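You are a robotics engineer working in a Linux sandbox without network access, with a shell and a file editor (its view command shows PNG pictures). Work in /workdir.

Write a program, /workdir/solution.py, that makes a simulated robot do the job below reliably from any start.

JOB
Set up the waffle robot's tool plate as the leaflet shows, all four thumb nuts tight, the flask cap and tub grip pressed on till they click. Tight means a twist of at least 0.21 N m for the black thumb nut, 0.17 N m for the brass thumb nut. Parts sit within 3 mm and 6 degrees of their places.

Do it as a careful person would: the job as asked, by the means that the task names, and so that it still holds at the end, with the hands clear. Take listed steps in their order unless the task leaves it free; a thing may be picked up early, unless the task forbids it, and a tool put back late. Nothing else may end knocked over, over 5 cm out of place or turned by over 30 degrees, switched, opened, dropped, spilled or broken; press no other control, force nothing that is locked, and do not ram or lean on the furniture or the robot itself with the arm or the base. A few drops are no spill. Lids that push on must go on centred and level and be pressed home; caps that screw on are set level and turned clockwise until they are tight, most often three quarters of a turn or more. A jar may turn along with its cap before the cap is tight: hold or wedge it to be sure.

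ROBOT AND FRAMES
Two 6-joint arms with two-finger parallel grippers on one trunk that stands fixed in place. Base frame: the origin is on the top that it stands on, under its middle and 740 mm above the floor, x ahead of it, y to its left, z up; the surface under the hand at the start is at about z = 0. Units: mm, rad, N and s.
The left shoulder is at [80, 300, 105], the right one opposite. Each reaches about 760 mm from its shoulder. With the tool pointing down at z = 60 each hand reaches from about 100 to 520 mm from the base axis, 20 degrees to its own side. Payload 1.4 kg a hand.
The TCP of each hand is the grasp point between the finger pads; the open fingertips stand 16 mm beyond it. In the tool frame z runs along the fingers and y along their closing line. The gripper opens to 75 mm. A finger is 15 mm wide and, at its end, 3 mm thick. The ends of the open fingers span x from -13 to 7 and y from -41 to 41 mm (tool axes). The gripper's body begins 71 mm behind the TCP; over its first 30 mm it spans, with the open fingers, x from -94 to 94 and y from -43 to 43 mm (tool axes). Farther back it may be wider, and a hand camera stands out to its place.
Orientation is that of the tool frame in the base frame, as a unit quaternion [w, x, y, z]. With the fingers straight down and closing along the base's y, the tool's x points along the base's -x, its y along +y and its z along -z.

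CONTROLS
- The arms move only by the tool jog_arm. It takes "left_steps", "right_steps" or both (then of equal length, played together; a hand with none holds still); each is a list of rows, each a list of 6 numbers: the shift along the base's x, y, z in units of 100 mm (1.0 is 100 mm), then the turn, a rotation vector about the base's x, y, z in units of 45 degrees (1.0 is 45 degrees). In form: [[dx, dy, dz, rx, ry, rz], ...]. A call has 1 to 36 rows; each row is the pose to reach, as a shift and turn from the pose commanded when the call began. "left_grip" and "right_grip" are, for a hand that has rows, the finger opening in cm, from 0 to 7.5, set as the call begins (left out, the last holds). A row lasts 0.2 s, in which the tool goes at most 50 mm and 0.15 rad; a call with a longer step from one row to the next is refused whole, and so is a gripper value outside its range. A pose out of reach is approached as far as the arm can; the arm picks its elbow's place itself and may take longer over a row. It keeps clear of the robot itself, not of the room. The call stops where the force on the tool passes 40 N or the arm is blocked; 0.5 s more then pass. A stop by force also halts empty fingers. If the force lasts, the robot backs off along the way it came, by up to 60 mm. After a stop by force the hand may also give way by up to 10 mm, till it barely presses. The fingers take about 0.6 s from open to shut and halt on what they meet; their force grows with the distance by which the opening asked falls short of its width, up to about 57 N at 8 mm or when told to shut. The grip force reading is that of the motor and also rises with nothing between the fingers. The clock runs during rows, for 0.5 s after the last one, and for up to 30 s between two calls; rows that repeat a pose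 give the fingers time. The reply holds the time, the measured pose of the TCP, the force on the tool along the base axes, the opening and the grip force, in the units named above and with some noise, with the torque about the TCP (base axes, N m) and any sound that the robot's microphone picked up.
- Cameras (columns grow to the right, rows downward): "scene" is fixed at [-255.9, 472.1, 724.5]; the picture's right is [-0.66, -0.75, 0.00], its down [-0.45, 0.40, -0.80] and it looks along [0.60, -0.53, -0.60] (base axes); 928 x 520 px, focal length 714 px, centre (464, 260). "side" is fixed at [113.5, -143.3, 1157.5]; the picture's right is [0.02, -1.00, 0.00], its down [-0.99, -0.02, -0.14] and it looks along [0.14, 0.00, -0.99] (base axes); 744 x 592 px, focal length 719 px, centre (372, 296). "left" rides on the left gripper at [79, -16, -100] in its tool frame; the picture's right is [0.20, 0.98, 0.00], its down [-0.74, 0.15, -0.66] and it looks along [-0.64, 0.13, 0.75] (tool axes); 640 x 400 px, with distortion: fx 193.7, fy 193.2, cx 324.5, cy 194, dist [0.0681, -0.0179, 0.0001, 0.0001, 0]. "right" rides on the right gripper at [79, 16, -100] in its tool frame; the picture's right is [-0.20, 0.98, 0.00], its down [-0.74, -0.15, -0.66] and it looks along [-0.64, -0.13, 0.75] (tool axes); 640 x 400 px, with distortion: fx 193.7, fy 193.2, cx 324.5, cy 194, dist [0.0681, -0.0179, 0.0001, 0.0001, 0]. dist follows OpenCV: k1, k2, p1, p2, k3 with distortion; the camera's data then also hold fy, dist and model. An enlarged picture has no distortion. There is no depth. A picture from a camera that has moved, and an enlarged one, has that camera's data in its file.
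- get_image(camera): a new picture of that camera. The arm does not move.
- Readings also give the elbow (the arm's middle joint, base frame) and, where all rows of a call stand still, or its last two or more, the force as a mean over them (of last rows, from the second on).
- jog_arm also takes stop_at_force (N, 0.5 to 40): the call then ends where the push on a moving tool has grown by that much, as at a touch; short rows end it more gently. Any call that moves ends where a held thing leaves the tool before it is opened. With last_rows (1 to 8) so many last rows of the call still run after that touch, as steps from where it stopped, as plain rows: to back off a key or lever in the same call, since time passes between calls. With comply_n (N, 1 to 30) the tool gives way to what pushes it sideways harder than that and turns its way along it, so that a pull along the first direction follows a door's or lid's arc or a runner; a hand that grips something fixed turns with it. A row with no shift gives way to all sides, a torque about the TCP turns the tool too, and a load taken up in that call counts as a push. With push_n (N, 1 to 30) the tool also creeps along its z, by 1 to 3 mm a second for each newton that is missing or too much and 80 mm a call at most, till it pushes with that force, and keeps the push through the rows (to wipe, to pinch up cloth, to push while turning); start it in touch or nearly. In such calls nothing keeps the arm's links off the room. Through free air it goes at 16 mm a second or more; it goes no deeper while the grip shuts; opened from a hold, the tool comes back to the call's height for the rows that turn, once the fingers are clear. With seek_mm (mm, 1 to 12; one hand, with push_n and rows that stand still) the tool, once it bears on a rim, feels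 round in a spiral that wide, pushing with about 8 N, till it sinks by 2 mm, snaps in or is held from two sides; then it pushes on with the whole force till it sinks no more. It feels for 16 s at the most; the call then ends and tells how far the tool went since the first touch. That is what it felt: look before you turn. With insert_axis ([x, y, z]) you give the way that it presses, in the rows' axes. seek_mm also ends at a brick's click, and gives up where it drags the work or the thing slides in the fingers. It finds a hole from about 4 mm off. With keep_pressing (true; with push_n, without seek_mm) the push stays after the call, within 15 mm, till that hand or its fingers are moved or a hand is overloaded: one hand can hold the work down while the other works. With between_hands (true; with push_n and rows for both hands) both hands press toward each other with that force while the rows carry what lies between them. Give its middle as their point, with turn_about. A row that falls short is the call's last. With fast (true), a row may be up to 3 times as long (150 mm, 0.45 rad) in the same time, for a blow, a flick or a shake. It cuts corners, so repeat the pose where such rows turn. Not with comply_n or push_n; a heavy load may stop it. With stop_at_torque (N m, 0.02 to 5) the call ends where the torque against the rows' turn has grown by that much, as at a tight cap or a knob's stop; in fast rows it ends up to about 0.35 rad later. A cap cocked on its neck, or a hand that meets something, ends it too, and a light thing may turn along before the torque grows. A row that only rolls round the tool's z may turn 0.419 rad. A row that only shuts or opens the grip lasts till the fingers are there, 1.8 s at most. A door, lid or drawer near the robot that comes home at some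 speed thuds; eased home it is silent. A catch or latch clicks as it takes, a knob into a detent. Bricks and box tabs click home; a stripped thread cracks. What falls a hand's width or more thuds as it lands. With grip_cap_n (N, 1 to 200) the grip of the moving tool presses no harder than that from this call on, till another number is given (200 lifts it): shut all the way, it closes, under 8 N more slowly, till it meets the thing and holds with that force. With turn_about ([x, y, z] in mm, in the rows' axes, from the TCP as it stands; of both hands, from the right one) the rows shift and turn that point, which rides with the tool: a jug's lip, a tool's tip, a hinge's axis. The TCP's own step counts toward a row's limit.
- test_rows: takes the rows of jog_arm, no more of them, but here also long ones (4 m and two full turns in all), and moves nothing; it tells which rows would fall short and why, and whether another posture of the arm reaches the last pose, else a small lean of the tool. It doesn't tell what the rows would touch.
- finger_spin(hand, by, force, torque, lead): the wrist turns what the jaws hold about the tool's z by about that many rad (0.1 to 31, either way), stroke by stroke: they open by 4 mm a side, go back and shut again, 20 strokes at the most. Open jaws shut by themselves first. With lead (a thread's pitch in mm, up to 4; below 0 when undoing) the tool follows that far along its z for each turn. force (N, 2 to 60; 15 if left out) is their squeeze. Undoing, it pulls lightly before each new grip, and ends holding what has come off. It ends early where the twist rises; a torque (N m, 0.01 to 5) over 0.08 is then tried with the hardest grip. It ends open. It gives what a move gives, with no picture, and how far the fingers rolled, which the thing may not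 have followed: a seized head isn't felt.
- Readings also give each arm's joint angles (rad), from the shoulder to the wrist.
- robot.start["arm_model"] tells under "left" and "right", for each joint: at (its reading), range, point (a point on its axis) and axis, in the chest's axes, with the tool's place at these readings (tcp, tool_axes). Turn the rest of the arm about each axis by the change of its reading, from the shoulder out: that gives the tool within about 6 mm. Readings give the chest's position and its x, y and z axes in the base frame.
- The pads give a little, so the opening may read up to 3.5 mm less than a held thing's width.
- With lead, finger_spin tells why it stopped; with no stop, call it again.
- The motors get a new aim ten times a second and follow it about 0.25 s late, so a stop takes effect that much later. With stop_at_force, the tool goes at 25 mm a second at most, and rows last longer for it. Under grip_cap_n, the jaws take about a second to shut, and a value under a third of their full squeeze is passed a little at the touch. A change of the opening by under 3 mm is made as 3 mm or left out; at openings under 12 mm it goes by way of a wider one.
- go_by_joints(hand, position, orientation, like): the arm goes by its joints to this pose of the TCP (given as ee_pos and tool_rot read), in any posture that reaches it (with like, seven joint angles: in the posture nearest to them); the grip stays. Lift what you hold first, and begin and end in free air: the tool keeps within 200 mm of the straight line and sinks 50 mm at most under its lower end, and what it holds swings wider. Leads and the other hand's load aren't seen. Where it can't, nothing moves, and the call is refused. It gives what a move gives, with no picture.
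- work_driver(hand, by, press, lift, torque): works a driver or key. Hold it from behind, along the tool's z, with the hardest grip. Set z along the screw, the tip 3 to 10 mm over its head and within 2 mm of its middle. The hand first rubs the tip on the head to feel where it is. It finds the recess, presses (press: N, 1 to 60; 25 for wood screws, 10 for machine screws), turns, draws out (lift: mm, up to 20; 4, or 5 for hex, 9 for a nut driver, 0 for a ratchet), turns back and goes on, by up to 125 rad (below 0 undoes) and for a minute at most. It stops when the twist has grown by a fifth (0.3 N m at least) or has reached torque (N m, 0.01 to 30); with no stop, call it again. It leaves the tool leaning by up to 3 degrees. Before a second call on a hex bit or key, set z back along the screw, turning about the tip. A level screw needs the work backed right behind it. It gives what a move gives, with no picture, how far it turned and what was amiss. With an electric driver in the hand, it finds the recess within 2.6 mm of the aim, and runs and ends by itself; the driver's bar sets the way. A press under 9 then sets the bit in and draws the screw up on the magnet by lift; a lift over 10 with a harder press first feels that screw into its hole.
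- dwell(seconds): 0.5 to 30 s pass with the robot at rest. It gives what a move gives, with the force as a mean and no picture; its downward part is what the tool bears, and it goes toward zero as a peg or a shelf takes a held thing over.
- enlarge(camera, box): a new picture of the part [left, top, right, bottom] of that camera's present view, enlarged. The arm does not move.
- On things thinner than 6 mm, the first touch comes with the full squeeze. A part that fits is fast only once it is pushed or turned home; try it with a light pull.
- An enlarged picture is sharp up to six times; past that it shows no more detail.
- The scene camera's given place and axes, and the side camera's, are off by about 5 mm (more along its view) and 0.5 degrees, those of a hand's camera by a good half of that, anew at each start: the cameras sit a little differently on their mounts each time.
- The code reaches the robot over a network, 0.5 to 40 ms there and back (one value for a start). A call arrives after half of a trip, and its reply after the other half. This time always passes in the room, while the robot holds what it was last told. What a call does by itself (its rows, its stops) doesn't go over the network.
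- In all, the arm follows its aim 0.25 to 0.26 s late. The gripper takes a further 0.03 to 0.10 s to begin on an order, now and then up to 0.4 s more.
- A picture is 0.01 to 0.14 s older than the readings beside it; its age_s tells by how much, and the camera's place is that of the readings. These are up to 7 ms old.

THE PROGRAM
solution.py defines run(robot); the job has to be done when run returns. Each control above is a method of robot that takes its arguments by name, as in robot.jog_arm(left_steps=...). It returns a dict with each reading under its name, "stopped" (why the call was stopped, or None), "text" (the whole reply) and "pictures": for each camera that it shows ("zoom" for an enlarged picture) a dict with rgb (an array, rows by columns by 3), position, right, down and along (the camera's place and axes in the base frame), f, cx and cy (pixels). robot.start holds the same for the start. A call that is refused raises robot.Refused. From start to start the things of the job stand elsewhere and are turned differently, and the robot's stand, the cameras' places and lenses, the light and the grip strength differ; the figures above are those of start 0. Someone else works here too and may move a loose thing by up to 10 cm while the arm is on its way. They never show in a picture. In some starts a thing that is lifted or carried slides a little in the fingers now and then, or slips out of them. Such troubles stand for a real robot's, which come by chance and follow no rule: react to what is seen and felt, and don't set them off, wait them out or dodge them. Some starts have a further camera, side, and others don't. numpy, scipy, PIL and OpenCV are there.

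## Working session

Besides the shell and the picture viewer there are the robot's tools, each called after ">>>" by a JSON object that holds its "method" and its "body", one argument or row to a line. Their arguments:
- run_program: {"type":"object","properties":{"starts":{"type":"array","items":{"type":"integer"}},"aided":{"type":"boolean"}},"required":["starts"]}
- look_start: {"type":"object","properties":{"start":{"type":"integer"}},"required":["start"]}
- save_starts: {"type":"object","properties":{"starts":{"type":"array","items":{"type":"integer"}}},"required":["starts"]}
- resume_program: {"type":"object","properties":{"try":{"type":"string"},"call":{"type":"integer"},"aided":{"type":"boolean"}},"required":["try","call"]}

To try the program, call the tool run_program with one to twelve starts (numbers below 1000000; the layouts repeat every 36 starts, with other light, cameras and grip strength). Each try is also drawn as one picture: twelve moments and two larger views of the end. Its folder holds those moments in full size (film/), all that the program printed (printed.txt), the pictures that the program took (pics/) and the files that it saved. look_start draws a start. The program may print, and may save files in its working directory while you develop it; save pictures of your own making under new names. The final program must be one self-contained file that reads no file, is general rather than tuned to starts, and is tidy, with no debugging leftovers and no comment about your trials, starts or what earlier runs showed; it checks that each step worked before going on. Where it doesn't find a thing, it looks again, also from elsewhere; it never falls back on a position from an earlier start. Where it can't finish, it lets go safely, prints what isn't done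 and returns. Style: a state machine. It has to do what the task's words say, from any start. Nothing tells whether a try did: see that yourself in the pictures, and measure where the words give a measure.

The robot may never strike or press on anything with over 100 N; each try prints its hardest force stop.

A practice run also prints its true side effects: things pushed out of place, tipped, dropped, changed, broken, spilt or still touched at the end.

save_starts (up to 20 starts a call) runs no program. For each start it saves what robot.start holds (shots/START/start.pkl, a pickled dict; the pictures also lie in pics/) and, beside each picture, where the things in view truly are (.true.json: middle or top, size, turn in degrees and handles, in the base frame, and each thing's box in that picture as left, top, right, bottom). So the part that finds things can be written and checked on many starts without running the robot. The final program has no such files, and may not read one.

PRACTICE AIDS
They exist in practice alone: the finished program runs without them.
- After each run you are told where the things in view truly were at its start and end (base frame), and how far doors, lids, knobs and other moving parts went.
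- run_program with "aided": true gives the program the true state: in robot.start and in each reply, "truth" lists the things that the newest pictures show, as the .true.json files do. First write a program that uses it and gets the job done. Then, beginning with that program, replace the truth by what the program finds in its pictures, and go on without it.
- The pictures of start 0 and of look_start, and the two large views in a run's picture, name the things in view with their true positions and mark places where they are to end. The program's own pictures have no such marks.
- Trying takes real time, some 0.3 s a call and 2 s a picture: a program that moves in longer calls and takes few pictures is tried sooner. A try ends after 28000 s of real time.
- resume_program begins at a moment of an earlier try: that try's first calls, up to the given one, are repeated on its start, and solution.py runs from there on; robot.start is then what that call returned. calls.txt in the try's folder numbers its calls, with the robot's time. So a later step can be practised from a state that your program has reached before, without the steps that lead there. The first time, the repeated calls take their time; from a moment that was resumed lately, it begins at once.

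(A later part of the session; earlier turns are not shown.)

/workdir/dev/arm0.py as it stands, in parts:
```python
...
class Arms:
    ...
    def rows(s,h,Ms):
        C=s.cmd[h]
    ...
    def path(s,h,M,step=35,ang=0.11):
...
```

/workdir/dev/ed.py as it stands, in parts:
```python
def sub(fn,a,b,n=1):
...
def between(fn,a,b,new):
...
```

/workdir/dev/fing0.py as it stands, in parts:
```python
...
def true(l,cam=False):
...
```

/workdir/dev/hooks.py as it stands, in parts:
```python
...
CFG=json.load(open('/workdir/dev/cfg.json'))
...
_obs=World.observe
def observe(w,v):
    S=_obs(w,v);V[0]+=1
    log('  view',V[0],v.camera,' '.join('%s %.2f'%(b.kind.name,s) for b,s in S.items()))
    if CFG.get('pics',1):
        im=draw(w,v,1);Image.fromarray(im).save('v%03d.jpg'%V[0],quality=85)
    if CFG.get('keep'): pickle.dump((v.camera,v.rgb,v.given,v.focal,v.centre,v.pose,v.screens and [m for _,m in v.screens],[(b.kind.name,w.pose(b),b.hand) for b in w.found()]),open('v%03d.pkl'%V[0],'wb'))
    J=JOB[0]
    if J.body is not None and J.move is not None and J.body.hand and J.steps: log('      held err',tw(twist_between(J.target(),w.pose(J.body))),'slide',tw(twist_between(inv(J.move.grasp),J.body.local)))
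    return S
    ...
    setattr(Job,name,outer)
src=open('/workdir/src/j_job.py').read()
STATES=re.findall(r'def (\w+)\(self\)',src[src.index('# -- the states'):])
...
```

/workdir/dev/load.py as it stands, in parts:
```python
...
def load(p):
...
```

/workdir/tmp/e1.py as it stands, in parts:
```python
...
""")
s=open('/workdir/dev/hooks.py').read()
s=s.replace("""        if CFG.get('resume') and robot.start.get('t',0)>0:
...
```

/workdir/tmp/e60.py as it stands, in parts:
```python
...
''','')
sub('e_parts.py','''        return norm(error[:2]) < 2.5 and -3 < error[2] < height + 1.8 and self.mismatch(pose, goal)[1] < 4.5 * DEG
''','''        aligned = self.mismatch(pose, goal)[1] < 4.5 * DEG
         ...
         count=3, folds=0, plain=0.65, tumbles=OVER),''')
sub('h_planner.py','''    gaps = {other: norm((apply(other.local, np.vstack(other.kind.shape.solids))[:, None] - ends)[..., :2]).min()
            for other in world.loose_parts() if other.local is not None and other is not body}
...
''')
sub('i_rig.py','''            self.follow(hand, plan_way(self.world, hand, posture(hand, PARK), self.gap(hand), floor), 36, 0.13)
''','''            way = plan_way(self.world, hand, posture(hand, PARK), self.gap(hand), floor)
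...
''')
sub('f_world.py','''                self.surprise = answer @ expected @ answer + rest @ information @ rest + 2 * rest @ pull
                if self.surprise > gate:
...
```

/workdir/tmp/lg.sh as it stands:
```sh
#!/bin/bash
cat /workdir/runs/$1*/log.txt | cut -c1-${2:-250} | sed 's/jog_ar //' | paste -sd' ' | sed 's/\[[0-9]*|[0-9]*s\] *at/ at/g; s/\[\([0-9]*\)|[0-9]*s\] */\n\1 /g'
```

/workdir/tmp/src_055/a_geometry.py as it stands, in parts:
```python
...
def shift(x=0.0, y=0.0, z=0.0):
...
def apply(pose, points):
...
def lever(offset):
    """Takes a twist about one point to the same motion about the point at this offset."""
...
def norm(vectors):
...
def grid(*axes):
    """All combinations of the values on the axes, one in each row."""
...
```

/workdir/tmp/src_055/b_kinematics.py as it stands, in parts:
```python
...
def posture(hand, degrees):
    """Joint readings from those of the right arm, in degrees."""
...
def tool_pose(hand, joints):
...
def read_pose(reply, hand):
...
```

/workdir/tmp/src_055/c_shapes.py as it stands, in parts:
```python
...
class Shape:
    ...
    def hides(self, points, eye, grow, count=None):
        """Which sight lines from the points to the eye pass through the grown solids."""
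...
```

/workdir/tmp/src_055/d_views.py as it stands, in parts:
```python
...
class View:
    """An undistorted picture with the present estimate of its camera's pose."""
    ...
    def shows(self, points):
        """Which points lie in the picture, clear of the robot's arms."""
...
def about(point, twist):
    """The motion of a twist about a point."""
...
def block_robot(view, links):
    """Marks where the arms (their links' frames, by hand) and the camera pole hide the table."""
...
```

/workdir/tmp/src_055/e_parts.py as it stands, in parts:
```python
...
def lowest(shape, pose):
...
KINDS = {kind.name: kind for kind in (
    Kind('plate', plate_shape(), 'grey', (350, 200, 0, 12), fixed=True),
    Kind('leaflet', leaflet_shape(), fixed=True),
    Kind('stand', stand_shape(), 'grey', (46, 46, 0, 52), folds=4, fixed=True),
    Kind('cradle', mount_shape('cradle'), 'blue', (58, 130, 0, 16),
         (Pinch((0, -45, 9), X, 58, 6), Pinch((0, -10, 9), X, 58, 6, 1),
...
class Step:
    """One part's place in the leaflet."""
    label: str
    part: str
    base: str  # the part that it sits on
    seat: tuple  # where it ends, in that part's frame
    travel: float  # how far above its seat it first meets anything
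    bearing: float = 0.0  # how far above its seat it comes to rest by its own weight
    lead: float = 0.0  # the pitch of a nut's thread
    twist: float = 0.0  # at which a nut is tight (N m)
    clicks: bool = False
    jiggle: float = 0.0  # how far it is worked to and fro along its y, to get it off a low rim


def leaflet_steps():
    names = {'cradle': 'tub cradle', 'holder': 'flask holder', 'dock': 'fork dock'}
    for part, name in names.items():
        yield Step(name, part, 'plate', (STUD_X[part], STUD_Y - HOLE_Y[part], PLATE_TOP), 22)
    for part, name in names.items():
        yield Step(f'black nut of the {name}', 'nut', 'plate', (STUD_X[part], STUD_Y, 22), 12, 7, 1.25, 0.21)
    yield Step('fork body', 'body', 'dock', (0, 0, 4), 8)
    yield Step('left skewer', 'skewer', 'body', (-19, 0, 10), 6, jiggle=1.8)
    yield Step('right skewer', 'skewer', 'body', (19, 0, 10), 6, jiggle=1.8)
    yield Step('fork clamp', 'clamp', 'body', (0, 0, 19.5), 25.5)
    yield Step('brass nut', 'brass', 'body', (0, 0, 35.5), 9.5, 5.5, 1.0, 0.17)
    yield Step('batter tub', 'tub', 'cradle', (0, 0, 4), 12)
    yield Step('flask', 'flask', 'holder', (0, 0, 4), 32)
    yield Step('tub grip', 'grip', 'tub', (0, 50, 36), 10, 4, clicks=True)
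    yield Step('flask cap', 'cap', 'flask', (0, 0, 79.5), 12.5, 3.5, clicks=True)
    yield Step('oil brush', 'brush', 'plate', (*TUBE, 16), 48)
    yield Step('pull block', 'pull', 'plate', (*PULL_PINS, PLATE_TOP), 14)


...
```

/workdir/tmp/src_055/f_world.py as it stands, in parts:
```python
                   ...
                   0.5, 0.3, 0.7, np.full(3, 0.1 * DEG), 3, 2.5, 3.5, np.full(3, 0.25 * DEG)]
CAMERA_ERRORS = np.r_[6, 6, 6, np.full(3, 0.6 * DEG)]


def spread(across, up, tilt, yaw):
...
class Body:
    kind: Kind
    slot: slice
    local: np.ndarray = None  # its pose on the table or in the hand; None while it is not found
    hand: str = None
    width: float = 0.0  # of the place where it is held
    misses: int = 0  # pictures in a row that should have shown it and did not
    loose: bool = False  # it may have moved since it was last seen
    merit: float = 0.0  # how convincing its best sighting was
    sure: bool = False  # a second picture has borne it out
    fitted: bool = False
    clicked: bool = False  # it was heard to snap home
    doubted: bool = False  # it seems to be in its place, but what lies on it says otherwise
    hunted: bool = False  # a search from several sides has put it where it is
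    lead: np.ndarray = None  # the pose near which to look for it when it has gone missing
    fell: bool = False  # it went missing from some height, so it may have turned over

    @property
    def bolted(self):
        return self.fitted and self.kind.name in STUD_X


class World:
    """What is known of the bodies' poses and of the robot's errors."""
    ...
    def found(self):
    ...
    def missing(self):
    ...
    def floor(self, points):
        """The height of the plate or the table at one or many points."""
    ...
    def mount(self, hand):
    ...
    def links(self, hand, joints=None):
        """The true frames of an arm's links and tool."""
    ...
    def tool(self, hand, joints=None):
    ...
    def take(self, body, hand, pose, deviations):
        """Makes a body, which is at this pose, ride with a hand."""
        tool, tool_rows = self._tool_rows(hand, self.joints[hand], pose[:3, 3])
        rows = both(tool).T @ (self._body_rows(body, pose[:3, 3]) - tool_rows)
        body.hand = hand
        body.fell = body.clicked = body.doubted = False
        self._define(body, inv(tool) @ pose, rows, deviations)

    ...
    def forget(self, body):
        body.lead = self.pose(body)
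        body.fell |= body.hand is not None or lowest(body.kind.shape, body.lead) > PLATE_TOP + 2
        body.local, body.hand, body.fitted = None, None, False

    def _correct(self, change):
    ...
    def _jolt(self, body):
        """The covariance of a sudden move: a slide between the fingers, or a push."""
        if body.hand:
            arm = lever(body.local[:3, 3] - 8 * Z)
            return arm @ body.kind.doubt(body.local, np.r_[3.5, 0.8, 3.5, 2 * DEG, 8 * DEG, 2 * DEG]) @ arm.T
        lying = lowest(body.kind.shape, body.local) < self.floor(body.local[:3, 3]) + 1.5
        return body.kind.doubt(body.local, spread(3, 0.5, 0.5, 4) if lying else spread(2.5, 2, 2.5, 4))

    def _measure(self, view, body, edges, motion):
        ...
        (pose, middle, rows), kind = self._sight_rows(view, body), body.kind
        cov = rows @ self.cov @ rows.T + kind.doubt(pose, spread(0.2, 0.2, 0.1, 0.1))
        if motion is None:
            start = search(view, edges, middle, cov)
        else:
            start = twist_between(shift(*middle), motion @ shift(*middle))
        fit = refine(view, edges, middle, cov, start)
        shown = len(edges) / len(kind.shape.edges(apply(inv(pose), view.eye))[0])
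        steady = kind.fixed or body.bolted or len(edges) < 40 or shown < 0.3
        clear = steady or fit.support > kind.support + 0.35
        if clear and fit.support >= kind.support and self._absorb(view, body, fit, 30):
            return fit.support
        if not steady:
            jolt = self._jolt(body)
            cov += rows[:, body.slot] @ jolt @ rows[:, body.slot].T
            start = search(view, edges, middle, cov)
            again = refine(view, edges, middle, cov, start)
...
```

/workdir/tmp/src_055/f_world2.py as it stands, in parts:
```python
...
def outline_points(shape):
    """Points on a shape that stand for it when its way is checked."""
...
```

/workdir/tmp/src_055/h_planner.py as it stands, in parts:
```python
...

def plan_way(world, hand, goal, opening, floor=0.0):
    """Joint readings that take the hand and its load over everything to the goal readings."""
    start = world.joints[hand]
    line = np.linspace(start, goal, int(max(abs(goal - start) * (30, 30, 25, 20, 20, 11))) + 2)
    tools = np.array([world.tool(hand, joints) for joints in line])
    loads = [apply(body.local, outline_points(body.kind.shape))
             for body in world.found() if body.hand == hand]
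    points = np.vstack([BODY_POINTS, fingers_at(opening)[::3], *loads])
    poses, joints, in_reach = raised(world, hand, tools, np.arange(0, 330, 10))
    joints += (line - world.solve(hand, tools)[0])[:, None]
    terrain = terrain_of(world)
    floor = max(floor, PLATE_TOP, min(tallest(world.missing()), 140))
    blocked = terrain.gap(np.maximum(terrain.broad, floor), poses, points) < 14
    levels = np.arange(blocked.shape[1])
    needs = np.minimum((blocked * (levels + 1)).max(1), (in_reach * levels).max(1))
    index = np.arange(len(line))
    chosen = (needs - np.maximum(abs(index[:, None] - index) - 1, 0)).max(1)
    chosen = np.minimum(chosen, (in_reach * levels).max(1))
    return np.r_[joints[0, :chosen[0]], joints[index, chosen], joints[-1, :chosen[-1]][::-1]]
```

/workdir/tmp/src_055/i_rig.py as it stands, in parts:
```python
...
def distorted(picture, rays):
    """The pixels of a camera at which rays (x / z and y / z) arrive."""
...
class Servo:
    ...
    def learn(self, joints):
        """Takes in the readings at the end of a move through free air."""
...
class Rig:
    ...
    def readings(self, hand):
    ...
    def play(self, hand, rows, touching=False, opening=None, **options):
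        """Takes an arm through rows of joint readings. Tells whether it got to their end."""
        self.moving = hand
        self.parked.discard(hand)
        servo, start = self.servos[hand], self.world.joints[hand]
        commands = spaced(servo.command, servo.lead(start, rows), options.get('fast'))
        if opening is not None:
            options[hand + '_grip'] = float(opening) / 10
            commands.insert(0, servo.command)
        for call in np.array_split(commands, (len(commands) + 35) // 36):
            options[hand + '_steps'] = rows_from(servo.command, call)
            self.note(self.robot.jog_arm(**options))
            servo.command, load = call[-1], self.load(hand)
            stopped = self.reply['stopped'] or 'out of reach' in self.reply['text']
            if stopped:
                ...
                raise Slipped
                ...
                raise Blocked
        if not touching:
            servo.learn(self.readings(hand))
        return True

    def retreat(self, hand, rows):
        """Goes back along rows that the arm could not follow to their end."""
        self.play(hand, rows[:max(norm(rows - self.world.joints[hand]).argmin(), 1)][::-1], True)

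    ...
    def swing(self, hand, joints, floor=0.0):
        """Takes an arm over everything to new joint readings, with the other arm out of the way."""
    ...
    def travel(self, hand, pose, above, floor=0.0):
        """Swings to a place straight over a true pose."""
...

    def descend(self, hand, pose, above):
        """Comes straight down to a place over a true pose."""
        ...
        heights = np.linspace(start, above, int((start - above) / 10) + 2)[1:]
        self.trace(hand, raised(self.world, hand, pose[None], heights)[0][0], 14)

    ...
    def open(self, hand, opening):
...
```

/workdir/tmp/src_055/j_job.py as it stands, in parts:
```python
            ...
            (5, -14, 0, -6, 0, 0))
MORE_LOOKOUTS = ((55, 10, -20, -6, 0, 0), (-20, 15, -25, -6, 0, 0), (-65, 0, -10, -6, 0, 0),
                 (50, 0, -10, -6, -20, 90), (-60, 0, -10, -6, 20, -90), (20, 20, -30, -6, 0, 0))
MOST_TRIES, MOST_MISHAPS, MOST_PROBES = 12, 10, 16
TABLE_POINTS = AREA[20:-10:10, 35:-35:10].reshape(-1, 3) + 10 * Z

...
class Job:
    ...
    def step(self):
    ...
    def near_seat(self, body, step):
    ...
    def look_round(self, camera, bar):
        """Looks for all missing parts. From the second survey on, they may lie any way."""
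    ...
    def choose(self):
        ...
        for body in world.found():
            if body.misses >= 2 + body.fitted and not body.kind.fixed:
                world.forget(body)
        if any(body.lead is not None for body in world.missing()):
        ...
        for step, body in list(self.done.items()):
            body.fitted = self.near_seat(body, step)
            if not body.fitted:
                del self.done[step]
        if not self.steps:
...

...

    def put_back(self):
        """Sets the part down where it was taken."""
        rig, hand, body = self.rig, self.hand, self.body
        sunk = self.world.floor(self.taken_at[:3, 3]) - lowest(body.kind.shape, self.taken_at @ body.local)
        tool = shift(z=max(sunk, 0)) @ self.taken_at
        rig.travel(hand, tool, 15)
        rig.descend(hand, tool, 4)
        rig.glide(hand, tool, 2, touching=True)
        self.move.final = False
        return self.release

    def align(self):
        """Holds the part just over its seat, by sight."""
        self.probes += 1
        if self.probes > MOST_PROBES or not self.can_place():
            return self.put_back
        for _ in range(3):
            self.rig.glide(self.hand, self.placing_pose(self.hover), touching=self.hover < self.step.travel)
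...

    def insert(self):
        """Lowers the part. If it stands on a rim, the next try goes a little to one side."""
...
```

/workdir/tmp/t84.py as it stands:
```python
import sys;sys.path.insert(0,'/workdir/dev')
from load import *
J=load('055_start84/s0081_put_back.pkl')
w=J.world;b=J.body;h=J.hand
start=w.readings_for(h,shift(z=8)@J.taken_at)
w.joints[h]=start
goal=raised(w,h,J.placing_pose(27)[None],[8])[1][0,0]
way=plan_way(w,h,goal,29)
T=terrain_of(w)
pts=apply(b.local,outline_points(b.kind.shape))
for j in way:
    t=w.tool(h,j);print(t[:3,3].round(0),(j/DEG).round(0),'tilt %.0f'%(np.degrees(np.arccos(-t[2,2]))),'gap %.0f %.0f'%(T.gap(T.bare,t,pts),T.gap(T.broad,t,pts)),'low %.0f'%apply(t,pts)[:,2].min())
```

View /workdir/tmp/a.png

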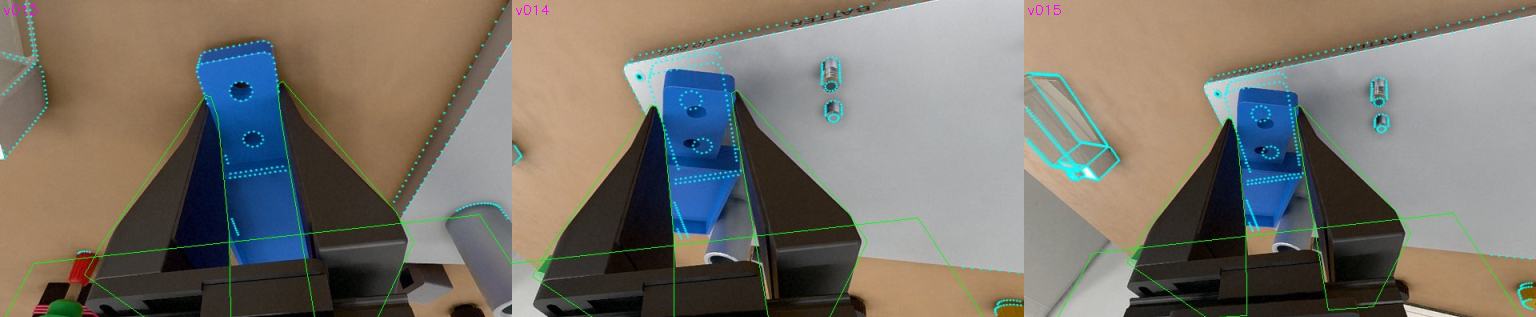

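```bash
cd /workdir; cat > tmp/cover.py <<'E'
import sys;sys.path.insert(0,'/workdir/dev')
from load import *
import pickle
S=pickle.load(open(glob.glob('/workdir/shots/*/start.pkl')[0],'rb'))
lens=S['pictures']['right'];size=np.array(lens['rgb'].shape[1::-1])
w=World([], {h:posture(h,PARK) for h in SIDES})
G=grid(np.arange(0,700,10),np.arange(-850,851,10),[10])
def cover(hand,lk,gap=75,far=520):
    w.joints={h:posture(h,PARK) for h in SIDES};w.joints[hand]=posture(hand,lk)
    pose=w.tool(hand)@w.mount(hand)
    def rays_of(P):
        local=apply(inv(pose),P);r=local[:,:2]/np.maximum(local[:,2:],1)
        return local,r,(local[:,2]>25)&(abs(distorted(lens,r)-size/2)<size/2).all(1)
    l,r,ok=rays_of(TABLE_POINTS);ok&=(norm(l)<570)&(l[:,1]<0.4*l[:,2])
    lo,hi=r[ok].min(0),r[ok].max(0)
    l,r,ok=rays_of(G);ok&=((r>lo)&(r<hi)).all(1)&(norm(l)<far)
    v=View(hand,dict(rgb=np.zeros((900,1400,3),np.uint8),f=300,cx=700,cy=450,right=pose[:3,0],down=pose[:3,1],along=pose[:3,2],position=pose[:3,3]))
    block_robot(v,{h:w.links(h) for h in SIDES})
    ok&=v.shows(G)
    back=inv(w.mount(hand))
    for shape,place in [(PALM,back),*[(FINGERS[s],back@shift(y=s*gap/2)) for s in FINGERS]]:
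        b=inv(pose@place);ok[ok]=~shape.hides(apply(b,G[ok]),apply(b,v.eye),1.0)
    m=ok.reshape(70,-1).astype(np.uint8)
    return cv2.erode(m,cv2.getStructuringElement(cv2.MORPH_ELLIPSE,(7,7)),borderValue=1)
def show(lks):
    c=sum(cover(h,l).astype(int) for h in SIDES for l in lks)
    for i in range(66,-1,-3): print('%4d '%(i*10)+''.join(str(min(x,9)) if x else '.' for x in c[i,:100:2]))
    print('     y from -850 step 20');return c
if __name__=='__main__':
    show(LOOKOUTS[:3]);show(LOOKOUTS+MORE_LOOKOUTS)
    P=[]
    for fn in glob.glob('/workdir/shots/*/pics/*scene*.true.json')+glob.glob('/workdir/shots/*/pics/*side*.true.json'):
        d=json.load(open(fn));P+=[t['middle'][:2] for t in (d if isinstance(d,list) else d.get('things',[])) if 'middle' in t]
    if P:
        P=np.unique(np.round(P),axis=0);print(len(P),P.min(0),P.max(0));print(P[P[:,0]<130].astype(int).tolist())
E
python3 tmp/cover.py
```

```text
 660 ....................111111111111..................
 630 ....................111111111111..................
 600 ....................11111111111111................
 570 .....................11111111111111111122222222111
 540 .................111111111111111111122222222222222
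 510 .......111......1111122211111122212222222222222222
 480 .....1111111.1111111122211111122223222222122122222
 450 ...11111111111111111122221111122222333222122122233
 420 ..11111111111111111112222111.111112333332222223333
 390 1111111111111111111112221111.111111122322222222322
 360 11111111111111111111111111111111111122222222222222
 330 ..1111111111111111...111111111.1111112222222222221
 300 ....111111111111.....1111111111.....11222222222211
 270 ......11111111111....11111111111......2222222222..
 240 ........1111111111111111111111111....112222222211.
 210 .........111111111111122222111111..111122222222111
 180 ...........111111111111122222222222111112222221111
 150 .............1111111111111111333222211112222221111
 120 ..............11111111111......1222211111222211111
  90 ................11111111........1211111111..111111
  60 ..................111111........1111111........111
  30 ..................................................
   0 ..................................................
     y from -850 step 20
 660 ................11111112233322221211111111..111111
 630 .............11111111222233332222222112221..122211
 600 ...........111111112322233333333332223221122112232
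 570 .......11...11111122233333333333334455566444466565
 540 ......111111.1112444334444444555544566677677677666
 510 .....112321123334445455544444466646777887788778877
 480 ....1223344434444564455544444465568788888788788888
 450 ...12234444444455555565554443355668999889899898899
 420 ..122333444444555554455555332335578999999999999999
 390 11122333444445555544455533332233466788999999999988
 360 11222322234455555544433333333444556678898888889887
 330 ..123322233555555532233333334434445566777788777766
 300 ..113333334555553222233333334443322233556666665533
 270 11112233344455444212122222233333222222455666655422
 240 11111222444433332111122222333444433223344566544332
 210 11111112233333331111123334433444432323344455444332
 180 11111122222333321111112233445555554222224422442222
 150 ...11222222223321111111222233666544322222222222222
 120 ....111112222221111111121.....13444322211222211222
  90 ..1111111111111.11111111........2332211111..111112
  60 11111111111111....111111........2232111........111
  30 1111111111111...................111...............
   0 11111111111.....................111...............
     y from -850 step 20
```

```bash
cd /workdir; cat > tmp/cover2.py <<'E'
import sys;sys.path.insert(0,'/workdir/tmp')
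from cover import *
base=sum(cover(h,l).astype(int) for h in SIDES for l in LOOKOUTS+MORE_LOOKOUTS)
P=G.reshape(70,-1,3);want=(P[...,0]>=10)&(P[...,0]<=640)&(abs(P[...,1])<=780)&(np.hypot(P[...,0]-60,abs(P[...,1])-300)>85)&(np.hypot(P[...,0],P[...,1])>85)&(np.hypot(P[...,0]-60,abs(P[...,1])-300)<660)
C={}
for yaw in range(-100,91,10):
  for arm in ((-25,12),(-14,0),(0,-10),(10,-20)):
    for wr in ((0,0),(20,-90),(-20,90)):
        lk=(yaw,*arm,-6,*wr)
        t=tool_pose('right',posture('right',lk))
        if t[1,3]>-90 and t[0,3]<170: continue
        m=cover('right',lk).astype(int);C[lk]=m+m[:,::-1]
val=lambda c:(np.array([0,1,1.3,1.35])[np.minimum(c,3)]*want).sum()
for k in range(3):
    r=sorted(C,key=lambda l:-val(base+C[l]))[:4];print([(l,round(val(base+C[l])-val(base))) for l in r]);base=base+C[r[0]]
    print('holes',(want&(base==0)).sum(),tool_pose('right',posture('right',r[0]))[:3,3].round())
for i in range(30,-1,-2): print('%4d '%(i*10)+''.join(str(min(x,9)) if x else '.' for x in base[i,:100:2]))
E
python3 tmp/cover2.py
```

```text
[((-60, 0, -10, -6, -20, 90), 510), ((-50, -25, 12, -6, -20, 90), 508), ((-60, 10, -20, -6, -20, 90), 493), ((-60, -14, 0, -6, -20, 90), 493)]
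holes 253 [ 130. -618.  264.]
[((-20, 10, -20, -6, -20, 90), 308), ((-10, 10, -20, -6, -20, 90), 283), ((-50, 10, -20, -6, 20, -90), 238), ((-10, 0, -10, -6, -20, 90), 234)]
holes 105 [ 361. -514.  260.]
[((50, 0, -10, -6, 20, -90), 163), ((10, 0, -10, -6, 20, -90), 161), ((50, 10, -20, -6, 20, -90), 160), ((40, -14, 0, -6, 20, -90), 159)]
holes 29 [184.   1. 264.]
 300 ..113344445777774333343333335554433455678888887655
 280 .1112444455677754333344442244443333345677888877654
 260 22223344455566555211233333444444334333667788776633
 240 22222333555545443222233333445555544334466788766443
 220 22222223344443442222234444444666643344456677665444
 200 22222223334433342222224444666566654333455655655433
 180 22222233333433322222223455667667665333335644653333
 160 11222333333333322222334444567778655333334444443333
 140 11112233333323212333333444212476555443334444443334
 120 11112222233333322233333421....14566544433444433444
 100 111222222222332122222222........456444333444433344
  80 122222222222222112222222........2344433321..123334
  60 222222222222221111222221........23433332......2333
  40 111122222222221111122111........3221122........221
  20 111111122222111111111111........2221112........211
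   0 111111122221111111111111......11222111..........11
```

```bash
cd /workdir; for d in runs/05[2-5]_*; do n=$(awk '/CHOOSE/{exit} /gated/{c++} END{print c+0}' $d/log.txt); m=$(grep -c gated $d/log.txt); echo -n "$(basename $d | sed 's/start//'):$n/$m "; done; echo; python3 tmp/m.py tmp/a.png 2 0.5 runs/055_start91/v007.jpg runs/055_start91/v008.jpg runs/055_start91/v010.jpg runs/055_start91/v011.jpg; tmp/lg.sh 055_start91 200 | grep -E "view|gated" | awk '$1>=106 && $1<=185' | cut -c1-170
```

```text
052_53:0/0 053_52:0/0 054_72:1/3 054_73:0/1 054_74:0/0 054_75:0/4 054_76:0/2 054_77:0/1 054_78:0/0 054_79:0/2 054_80:0/1 054_81:0/0 054_82:0/0 054_83:1/8 055_74:0/0 055_76:2/4 055_84:1/2 055_85:1/3 055_86:1/1 055_87:0/1 055_88:0/3 055_89:1/1 055_90:0/1 055_91:20/55 
106 view 15 left plate 0.89 holder 0.98 body 0.96 dock 0.87 skewer 0.96 brass 0.97 nut 0.96 skewer 0.99 
114 view 16 left pull 0.61 holder 0.99 stand 0.99 tub 0.74 plate 0.88 grip 0.76 brush 0.88 nut 0.96 nut 0.95 nut 0.87 cap 0.97 flask 0.97 
123 view 17 right plate 0.44 cradle 0.71 tub 0.65 pull 0.74 stand 0.24 brush 0.89 dock 0.96 grip 0.82 nut 0.79 brass 0.92 flask 0.93 cap 0.07 
131 gated flask 0.87 30 
131 view 18 right flask 0.89 stand 0.94 
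137 view 19 right  
143 gated stand 0.97 30 
143 gated flask 0.85 30 
143 gated nut 0.91 30 
143 gated cap 0.98 30 
143 view 20 right cradle 0.99 tub 0.86 holder 0.95 pull 0.72 stand 0.49 plate 0.89 grip 0.83 brush 0.95 flask 0.44 nut 0.93 nut 0.96 cap 0.99 nut 0.95 
150 gated tub 0.81 30 
150 view 21 right tub 0.85 
158 gated plate 0.86 30 
158 gated stand 1.00 30 
158 view 22 right holder 0.94 plate 0.49 pull 0.77 stand 0.49 grip 0.85 brush 0.90 tub 0.82 nut 0.88 nut 0.89 nut 0.83 flask 0.94 cap 0.98 
163 gated cradle 0.91 30 
163 view 23 right plate 0.92 brass 0.92 cradle 0.90 
165 view 24 right cradle 0.88 plate 0.95 
167 view 25 right cradle 0.85 plate 0.94 
173 view 26 right plate 0.92 cradle 0.82 
175 view 27 right tub 0.84 plate 0.89 cradle 0.88 
180 view 28 right tub 0.73 plate 0.93 cradle 0.90 
```

View /workdir/tmp/a.png

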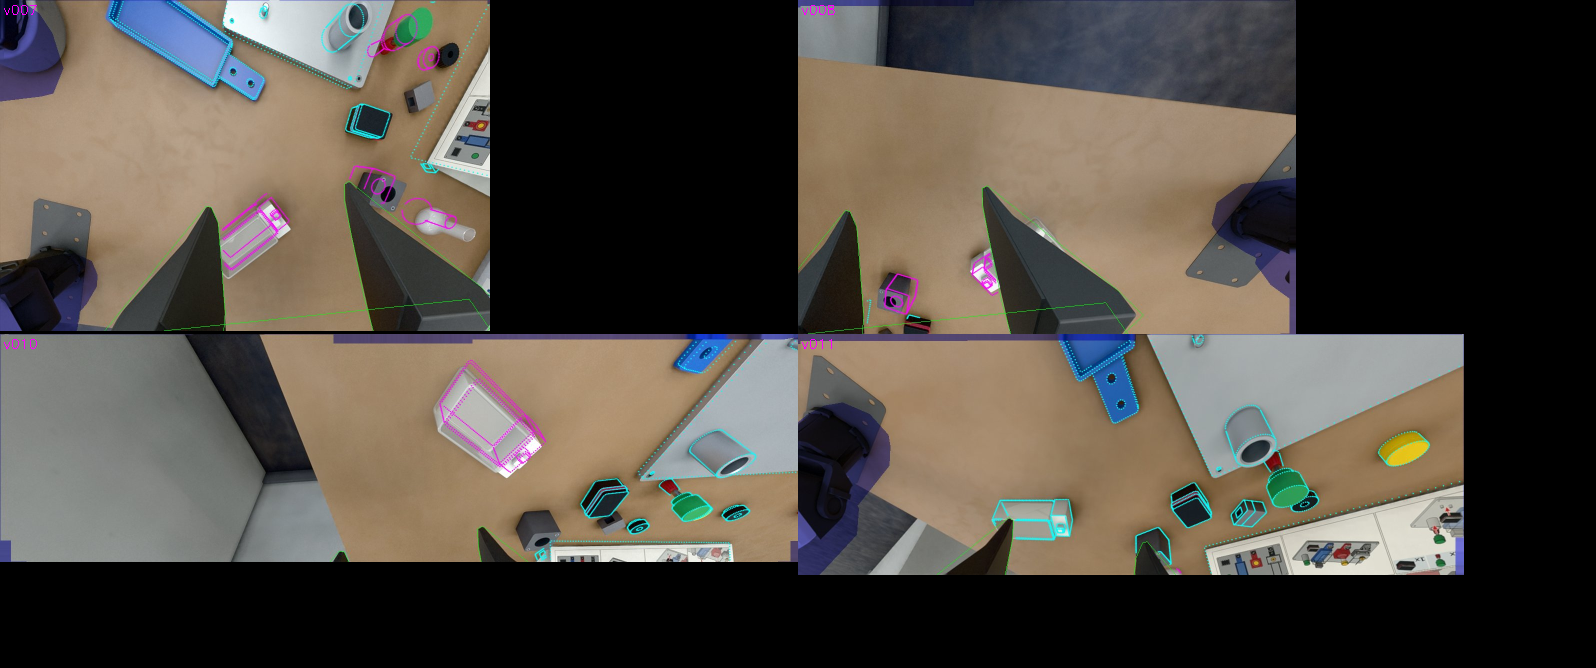

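```bash
cd /workdir; cat > tmp/e61.py <<'E'
import sys;sys.path.insert(0,'/workdir/dev')
from ed import *
# pinned parts
sub('e_parts.py','''    jiggle: float = 0.0  # how far it is worked to and fro along its y, to get it off a low rim
''','''    jiggle: float = 0.0  # how far it is worked to and fro along its y, to get it off a low rim
    pins: tuple = ()  # the fitted parts that cannot leave their places once it is done
''')
between('e_parts.py','''    for part, name in names.items():
        yield Step(name''','''    yield Step('fork body''','''    for part, name in names.items():
        seat = (STUD_X[part], STUD_Y - HOLE_Y[part], PLATE_TOP)
        yield Step(name, part, 'plate', seat, 22, pins=(part,))
    for part, name in names.items():
        seat = (STUD_X[part], STUD_Y, 22)
        yield Step(f'black nut of the {name}', 'nut', 'plate', seat, 12, 7, 1.25, 0.21, pins=('nut',))
''')
sub('e_parts.py',"(0, 0, 19.5), 25.5)","(0, 0, 19.5), 25.5, pins=('skewer',))")
sub('e_parts.py',"9.5, 5.5, 1.0, 0.17)","9.5, 5.5, 1.0, 0.17, pins=('clamp', 'brass'))")
sub('f_world.py','''    fitted: bool = False
''','''    fitted: bool = False
    pinned: bool = False  # it is fitted and cannot leave its place
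''')
sub('f_world.py','''    width: float = 0.0  # of the place where it is held
''','''    width: float = 0.0  # of the place where it is held
    sway: float = 0.0  # how far it may have swung about the fingers' closing line
''')
sub('f_world.py','''
    @property
    def bolted(self):
        return self.fitted and self.kind.name in STUD_X
''','')
sub('f_world.py','body.bolted','body.pinned')
sub('f_world.py','''        body.local, body.hand, body.fitted = None, None, False
''','''        body.local = body.hand = None
        body.fitted = body.pinned = False
''')
sub('f_world.py','''        body.hand = hand
        body.fell''','''        body.hand, body.sway = hand, 30 * DEG
        body.fell''')
sub('j_job.py','''            if body.misses >= 2 + body.fitted and not body.kind.fixed:
''','''            if body.misses >= 2 + body.fitted and not body.kind.fixed and not body.pinned:
''')
sub('j_job.py','''            body.fitted = self.near_seat(body, step)
''','''            body.fitted = self.near_seat(body, step)
            body.pinned = body.fitted and any(step.part in other.pins for other in self.done)
''')
# swinging load
sub('h_planner.py','''    loads = [apply(body.local, outline_points(body.kind.shape))
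             for body in world.found() if body.hand == hand]
''','''    loads = [swung(body) for body in world.found() if body.hand == hand]
''')
sub('h_planner.py','''def plan_way(''','''def swung(body):
    """Points, in the tool's frame, that a held part may take up if it swings between the fingers."""
    points = apply(body.local, outline_points(body.kind.shape))
    angles = np.linspace(-body.sway, body.sway, 2 * round(body.sway / (30 * DEG)) + 1)
    return np.vstack([apply(about(PADS, np.r_[0, 0, 0, angle * Y]), points) for angle in angles])


def plan_way(''')
sub('f_world.py','''CAMERA_ERRORS = ''','''PADS = 8 * Z  # where the fingers press on a part, in the tool's frame
CAMERA_ERRORS = ''')
sub('f_world.py','''PADS = 8 * Z  # where the fingers press on a part, in the tool's frame
CAMERA_ERRORS = np.r_[6, 6, 6, np.full(3, 0.6 * DEG)]
''','''CAMERA_ERRORS = np.r_[6, 6, 6, np.full(3, 0.6 * DEG)]
PADS = 8 * Z  # where the fingers press on a part, in the tool's frame
''')
sub('f_world.py','lever(body.local[:3, 3] - 8 * Z)','lever(body.local[:3, 3] - PADS)')
sub('i_rig.py','''        if not touching:
            servo.learn(self.readings(hand))
        return True
''','''        if not touching:
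            miss = norm((read_pose(self.reply, hand) - tool_pose(hand, rows[-1]))[:3, 3])
            if miss > 10 and norm(self.reply[hand + '_force']) > 12:
                raise Blocked
            servo.learn(self.readings(hand))
        return True
''')
sub('i_rig.py','''    def descend(self, hand, pose, above):''','''    def descend(self, hand, pose, above, **options):''')
sub('i_rig.py','''pose[None], heights)[0][0], 14)''','''pose[None], heights)[0][0], 14, **options)''')
between('j_job.py','''    def put_back(self):''','''    def align(self):''','''    def put_back(self):
        """Sets the part down where it was taken, feeling for the touch, as it may hang any way."""
        rig, world, hand, body = self.rig, self.world, self.hand, self.body
        sunk = world.floor(self.taken_at[:3, 3]) - lowest(body.kind.shape, self.taken_at @ body.local)
        tool = shift(z=max(sunk, 0)) @ self.taken_at
        body.sway = 90 * DEG
        above = 10 + world.floor(tool[:3, 3]) - apply(tool, swung(body))[:, 2].min()
        rig.travel(hand, tool, above)
        for height in np.linspace(above, 0, int(above / 8) + 2)[1:]:
            rig.descend(hand, tool, height, touching=True)
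            if (world.tool(hand) - tool)[2, 3] > height + 8:
                body.fell = True
                break
        self.move.final = False
        return self.release

''')
sub('j_job.py','''MORE_LOOKOUTS = ((55, 10, -20, -6, 0, 0), (-20, 15, -25, -6, 0, 0), (-65, 0, -10, -6, 0, 0),
                 (50, 0, -10, -6, -20, 90), (-60, 0, -10, -6, 20, -90), (20, 20, -30, -6, 0, 0))
''','''MORE_LOOKOUTS = ((55, 10, -20, -6, 0, 0), (-20, 15, -25, -6, 0, 0), (-65, 0, -10, -6, 0, 0),
                 (-60, 0, -10, -6, -20, 90), (50, 0, -10, -6, -20, 90), (50, 0, -10, -6, 20, -90),
                 (-60, 0, -10, -6, 20, -90), (20, 20, -30, -6, 0, 0), (-20, 10, -20, -6, -20, 90))
''')
E
python3 tmp/e61.py && python3 - <<'E'
s=open('/workdir/dev/hooks.py').read()
s=s.replace("""def observe(w,v):
    S=_obs(w,v);V[0]+=1
""","""class PW(pickle.Pickler):
    def persistent_id(s,o):
        if isinstance(o,Kind): return ('kind',o.name)
def observe(w,v):
    if V[0]<CFG.get('worlds',0):
        c,v.cache=v.cache,{}
        with open('w%03d.pkl'%(V[0]+1),'wb') as o: PW(o).dump((w,v))
        v.cache=c
    S=_obs(w,v);V[0]+=1
""")
open('/workdir/dev/hooks.py','w').write(s)
E
python3 tmp/t84.py 2>&1 | tail -3; grep -n "def outline_points" -A4 src/f_world2.py; python3 - <<'E'
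import sys;sys.path[:0]=['/workdir/src']
from j_job import *
print({k.name:len(outline_points(k.shape)) for k in KINDS.values()})
E
```

```text
[ 248. -214.   83.] [ 21.  -3.  27. -24.   1. -23.] tilt 1 gap 33 31 low 64
[ 244. -207.   74.] [ 23.  -3.  29. -26.   1. -26.] tilt 1 gap 33 22 low 56
[ 244. -207.   64.] [ 23.  -3.  31. -29.   1. -26.] tilt 1 gap 23 12 low 46
33:def outline_points(shape):
34-    """Points on a shape that stand for it when its way is checked."""
35-    return np.vstack([shape.creases[::4, :3], shape.flanks[::2, :3], shape.wires[::2, :3], *shape.solids])
36-
37-
{'plate': 552, 'leaflet': 67, 'stand': 137, 'cradle': 291, 'holder': 223, 'dock': 269, 'nut': 87, 'body': 254, 'skewer': 73, 'clamp': 97, 'brass': 83, 'tub': 366, 'flask': 84, 'grip': 91, 'cap': 60, 'brush': 150, 'pull': 212}
```

```bash
cd /workdir; cat > tmp/s_look.py <<'E'
for hand in SIDES:
    for lk in MORE_LOOKOUTS:
        log('LOOKOUT',hand,lk)
        J.rig.swing(hand,posture(hand,lk));J.look_round(hand,1.3)
log('missing',[b.kind.name for b in J.world.missing()])
E
echo '{"keep":0,"worlds":30,"script":"/workdir/tmp/s_look.py"}' > dev/cfg.json
```

```text
(no output)
```

>>> {"method": "run_program", "body": {
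  "starts": [91,76]
}}

```text
start 91: the program ran to its end; ended at 208 s after 222 calls; force stops 0; side effects: none; picture: runs/056_start91/film.png
truly, at the start (base frame, mm): fork dock middle [259.0, 473.0, 6.0], turned 70.0 degrees; flask holder middle [478.0, 517.0, 18.0], turned -157.0 degrees; tub cradle middle [190.0, 43.0, 8.0], turned 79.0 degrees; fork body middle [372.0, 638.0, 23.0], turned 64.0 degrees; fork skewer middle [240.0, 681.0, 6.0], turned -76.0 degrees; fork skewer middle [385.0, 742.0, 6.0], turned -61.0 degrees; fork clamp middle [49.0, 495.0, 8.0], turned -143.0 degrees; small flask middle [619.0, -69.0, 46.0], turned 131.0 degrees; small batter tub middle [320.0, -178.0, 23.0], turned -36.0 degrees; corded pull block middle [441.0, 37.0, 16.0], turned 4.0 degrees; oil brush middle [430.0, 137.0, 36.0], turned 137.0 degrees; black thumb nut middle [430.0, 403.0, 8.0], turned 168.0 degrees; black thumb nut middle [521.0, 158.0, 8.0], turned 172.0 degrees; black thumb nut middle [502.0, 323.0, 8.0], turned -106.0 degrees; brass thumb nut middle [137.0, 319.0, 8.0], turned -2.0 degrees; flask cap middle [492.0, 243.0, 9.0], turned -94.0 degrees
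truly, at the end (base frame, mm): fork dock middle [259.0, 473.0, 6.0], turned 70.0 degrees; flask holder middle [478.0, 517.0, 18.0], turned -157.0 degrees; tub cradle middle [190.0, 43.0, 8.0], turned 79.0 degrees; fork body middle [372.0, 638.0, 23.0], turned 64.0 degrees; fork skewer middle [240.0, 681.0, 6.0], turned -76.0 degrees; fork skewer middle [385.0, 742.0, 6.0], turned -61.0 degrees; fork clamp middle [49.0, 495.0, 8.0], turned -143.0 degrees; small flask middle [619.0, -69.0, 46.0], turned 131.0 degrees; small batter tub middle [320.0, -178.0, 23.0], turned -36.0 degrees; corded pull block middle [441.0, 37.0, 16.0], turned 4.0 degrees; oil brush middle [430.0, 137.0, 36.0], turned 137.0 degrees; black thumb nut middle [430.0, 403.0, 8.0], turned 168.0 degrees; black thumb nut middle [521.0, 158.0, 8.0], turned 172.0 degrees; black thumb nut middle [502.0, 323.0, 8.0], turned -106.0 degrees; brass thumb nut middle [137.0, 319.0, 8.0], turned -2.0 degrees; flask cap middle [492.0, 243.0, 9.0], turned -94.0 degrees
real 233 cpu 58 MB 262

start 76: the program ran to its end; ended at 186 s after 189 calls; force stops 0; side effects: none; picture: runs/056_start76/film.png
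truly, at the start (base frame, mm): fork dock middle [141.0, -98.0, 6.0], turned -60.0 degrees; flask holder middle [311.0, 176.0, 18.0], turned -105.0 degrees; tub cradle middle [323.0, -575.0, 8.0], turned 154.0 degrees; fork body middle [107.0, 85.0, 23.0], turned -145.0 degrees; fork skewer middle [557.0, 66.0, 6.0], turned -46.0 degrees; fork skewer middle [460.0, 213.0, 6.0], turned -75.0 degrees; fork clamp middle [291.0, 71.0, 8.0], turned -97.0 degrees; small flask middle [387.0, -720.0, 46.0], turned -158.0 degrees; small batter tub middle [174.0, -575.0, 23.0], turned 28.0 degrees; corded pull block middle [614.0, -548.0, 16.0], turned 67.0 degrees; oil brush middle [455.0, -313.0, 36.0], turned 162.0 degrees; black thumb nut middle [451.0, 41.0, 8.0], turned 82.0 degrees; black thumb nut middle [443.0, -402.0, 8.0], turned -68.0 degrees; black thumb nut middle [513.0, -441.0, 8.0], turned -133.0 degrees; brass thumb nut middle [536.0, -200.0, 8.0], turned 86.0 degrees; flask cap middle [454.0, -136.0, 9.0], turned 67.0 degrees
truly, at the end (base frame, mm): fork dock middle [141.0, -98.0, 6.0], turned -60.0 degrees; flask holder middle [311.0, 176.0, 18.0], turned -105.0 degrees; tub cradle middle [323.0, -575.0, 8.0], turned 154.0 degrees; fork body middle [107.0, 85.0, 23.0], turned -145.0 degrees; fork skewer middle [557.0, 66.0, 6.0], turned -46.0 degrees; fork skewer middle [460.0, 213.0, 6.0], turned -75.0 degrees; fork clamp middle [291.0, 71.0, 8.0], turned -97.0 degrees; small flask middle [387.0, -720.0, 46.0], turned -158.0 degrees; small batter tub middle [174.0, -575.0, 23.0], turned 28.0 degrees; corded pull block middle [614.0, -548.0, 16.0], turned 67.0 degrees; oil brush middle [455.0, -313.0, 36.0], turned 162.0 degrees; black thumb nut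 middle [451.0, 41.0, 8.0], turned 82.0 degrees; black thumb nut middle [443.0, -402.0, 8.0], turned -68.0 degrees; black thumb nut middle [513.0, -441.0, 8.0], turned -133.0 degrees; brass thumb nut middle [536.0, -200.0, 8.0], turned 86.0 degrees; flask cap middle [454.0, -136.0, 9.0], turned 67.0 degrees
real 207 cpu 51 MB 293
```

```bash
cd /workdir; tmp/lg.sh 056_start91 200 | grep -E "view|gated|!!|reach|missing" | cut -c1-150 | sed -n 5,22p; grep -c gated runs/056*/log.txt; grep -E "!!|out of reach|missing" runs/056*/log.txt | cut -c1-200; du -sh runs/056_start91; echo '{"keep":0,"worlds":30,"stop":"tub cradle"}' > dev/cfg.json
```

```text
29 view 4 left plate 0.92 pull 0.79 grip 0.66 brush 0.90 cradle 0.96 nut 0.94 nut 0.96 cap 0.98 nut 0.94 brass 0.94 
35 view 5 left holder 0.97 dock 0.91 body 0.96 plate 0.86 skewer 0.95 brass 0.97 nut 0.94 
43 view 6 left holder 0.97 body 0.95 plate 0.91 dock 0.91 pull 0.76 stand 0.99 brush 0.94 skewer 0.70 flask 0.81 nut 0.86 nut 0.87 cap 0.99 grip 0.77 
50 view 7 right cradle 0.99 tub 0.94 plate 0.86 pull 0.87 grip 0.81 brush 0.89 flask 0.87 stand 0.99 nut 0.97 
56 view 8 right stand 0.99 tub 0.78 
62 view 9 right  
70 view 10 right tub 0.85 plate 0.87 pull 0.77 stand 0.99 brush 0.88 grip 0.88 nut 0.85 nut 0.86 cradle 0.99 cap 0.93 
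79 view 11 left tub 0.83 pull 0.77 plate 0.89 cradle 0.83 grip 0.81 brush 0.92 stand 0.99 cap 0.94 nut 0.92 
87 view 12 left holder 0.96 body 0.85 skewer 0.81 nut 0.97 cap 0.92 nut 0.91 skewer 0.59 plate 0.98 nut 0.82 
93 view 13 left body 0.93 holder 0.93 skewer 0.93 skewer 0.95 
99 view 14 left body 0.95 plate 0.83 skewer 0.99 skewer 0.98 brass 0.93 dock 0.88 
107 view 15 left tub 0.84 pull 0.78 plate 0.90 cradle 0.85 grip 0.81 brush 0.93 stand 0.99 cap 0.94 nut 0.93 
115 view 16 left holder 0.95 body 0.86 skewer 0.80 nut 0.97 cap 0.95 nut 0.93 skewer 0.60 plate 1.00 nut 0.88 
121 view 17 left body 0.93 holder 0.93 skewer 0.94 skewer 0.93 
127 view 18 left body 0.96 plate 0.84 clamp 0.88 skewer 0.99 skewer 0.98 dock 0.87 brass 0.93 
133 view 19 left tub 0.86 plate 0.89 pull 0.75 stand 0.99 grip 0.80 brush 0.90 nut 0.96 flask 0.90 brass 0.94 cradle 0.98 
139 view 20 left tub 0.87 cradle 0.86 plate 0.69 pull 0.79 
145 view 21 left plate 0.90 holder 0.98 body 0.96 dock 0.89 skewer 0.95 brass 0.96 nut 0.97 skewer 0.96 
runs/056_start76/log.txt:1
runs/056_start91/log.txt:1
runs/056_start76/log.txt:[189|206s] missing []
runs/056_start91/log.txt:[222|232s] missing []
166M	runs/056_start91
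```

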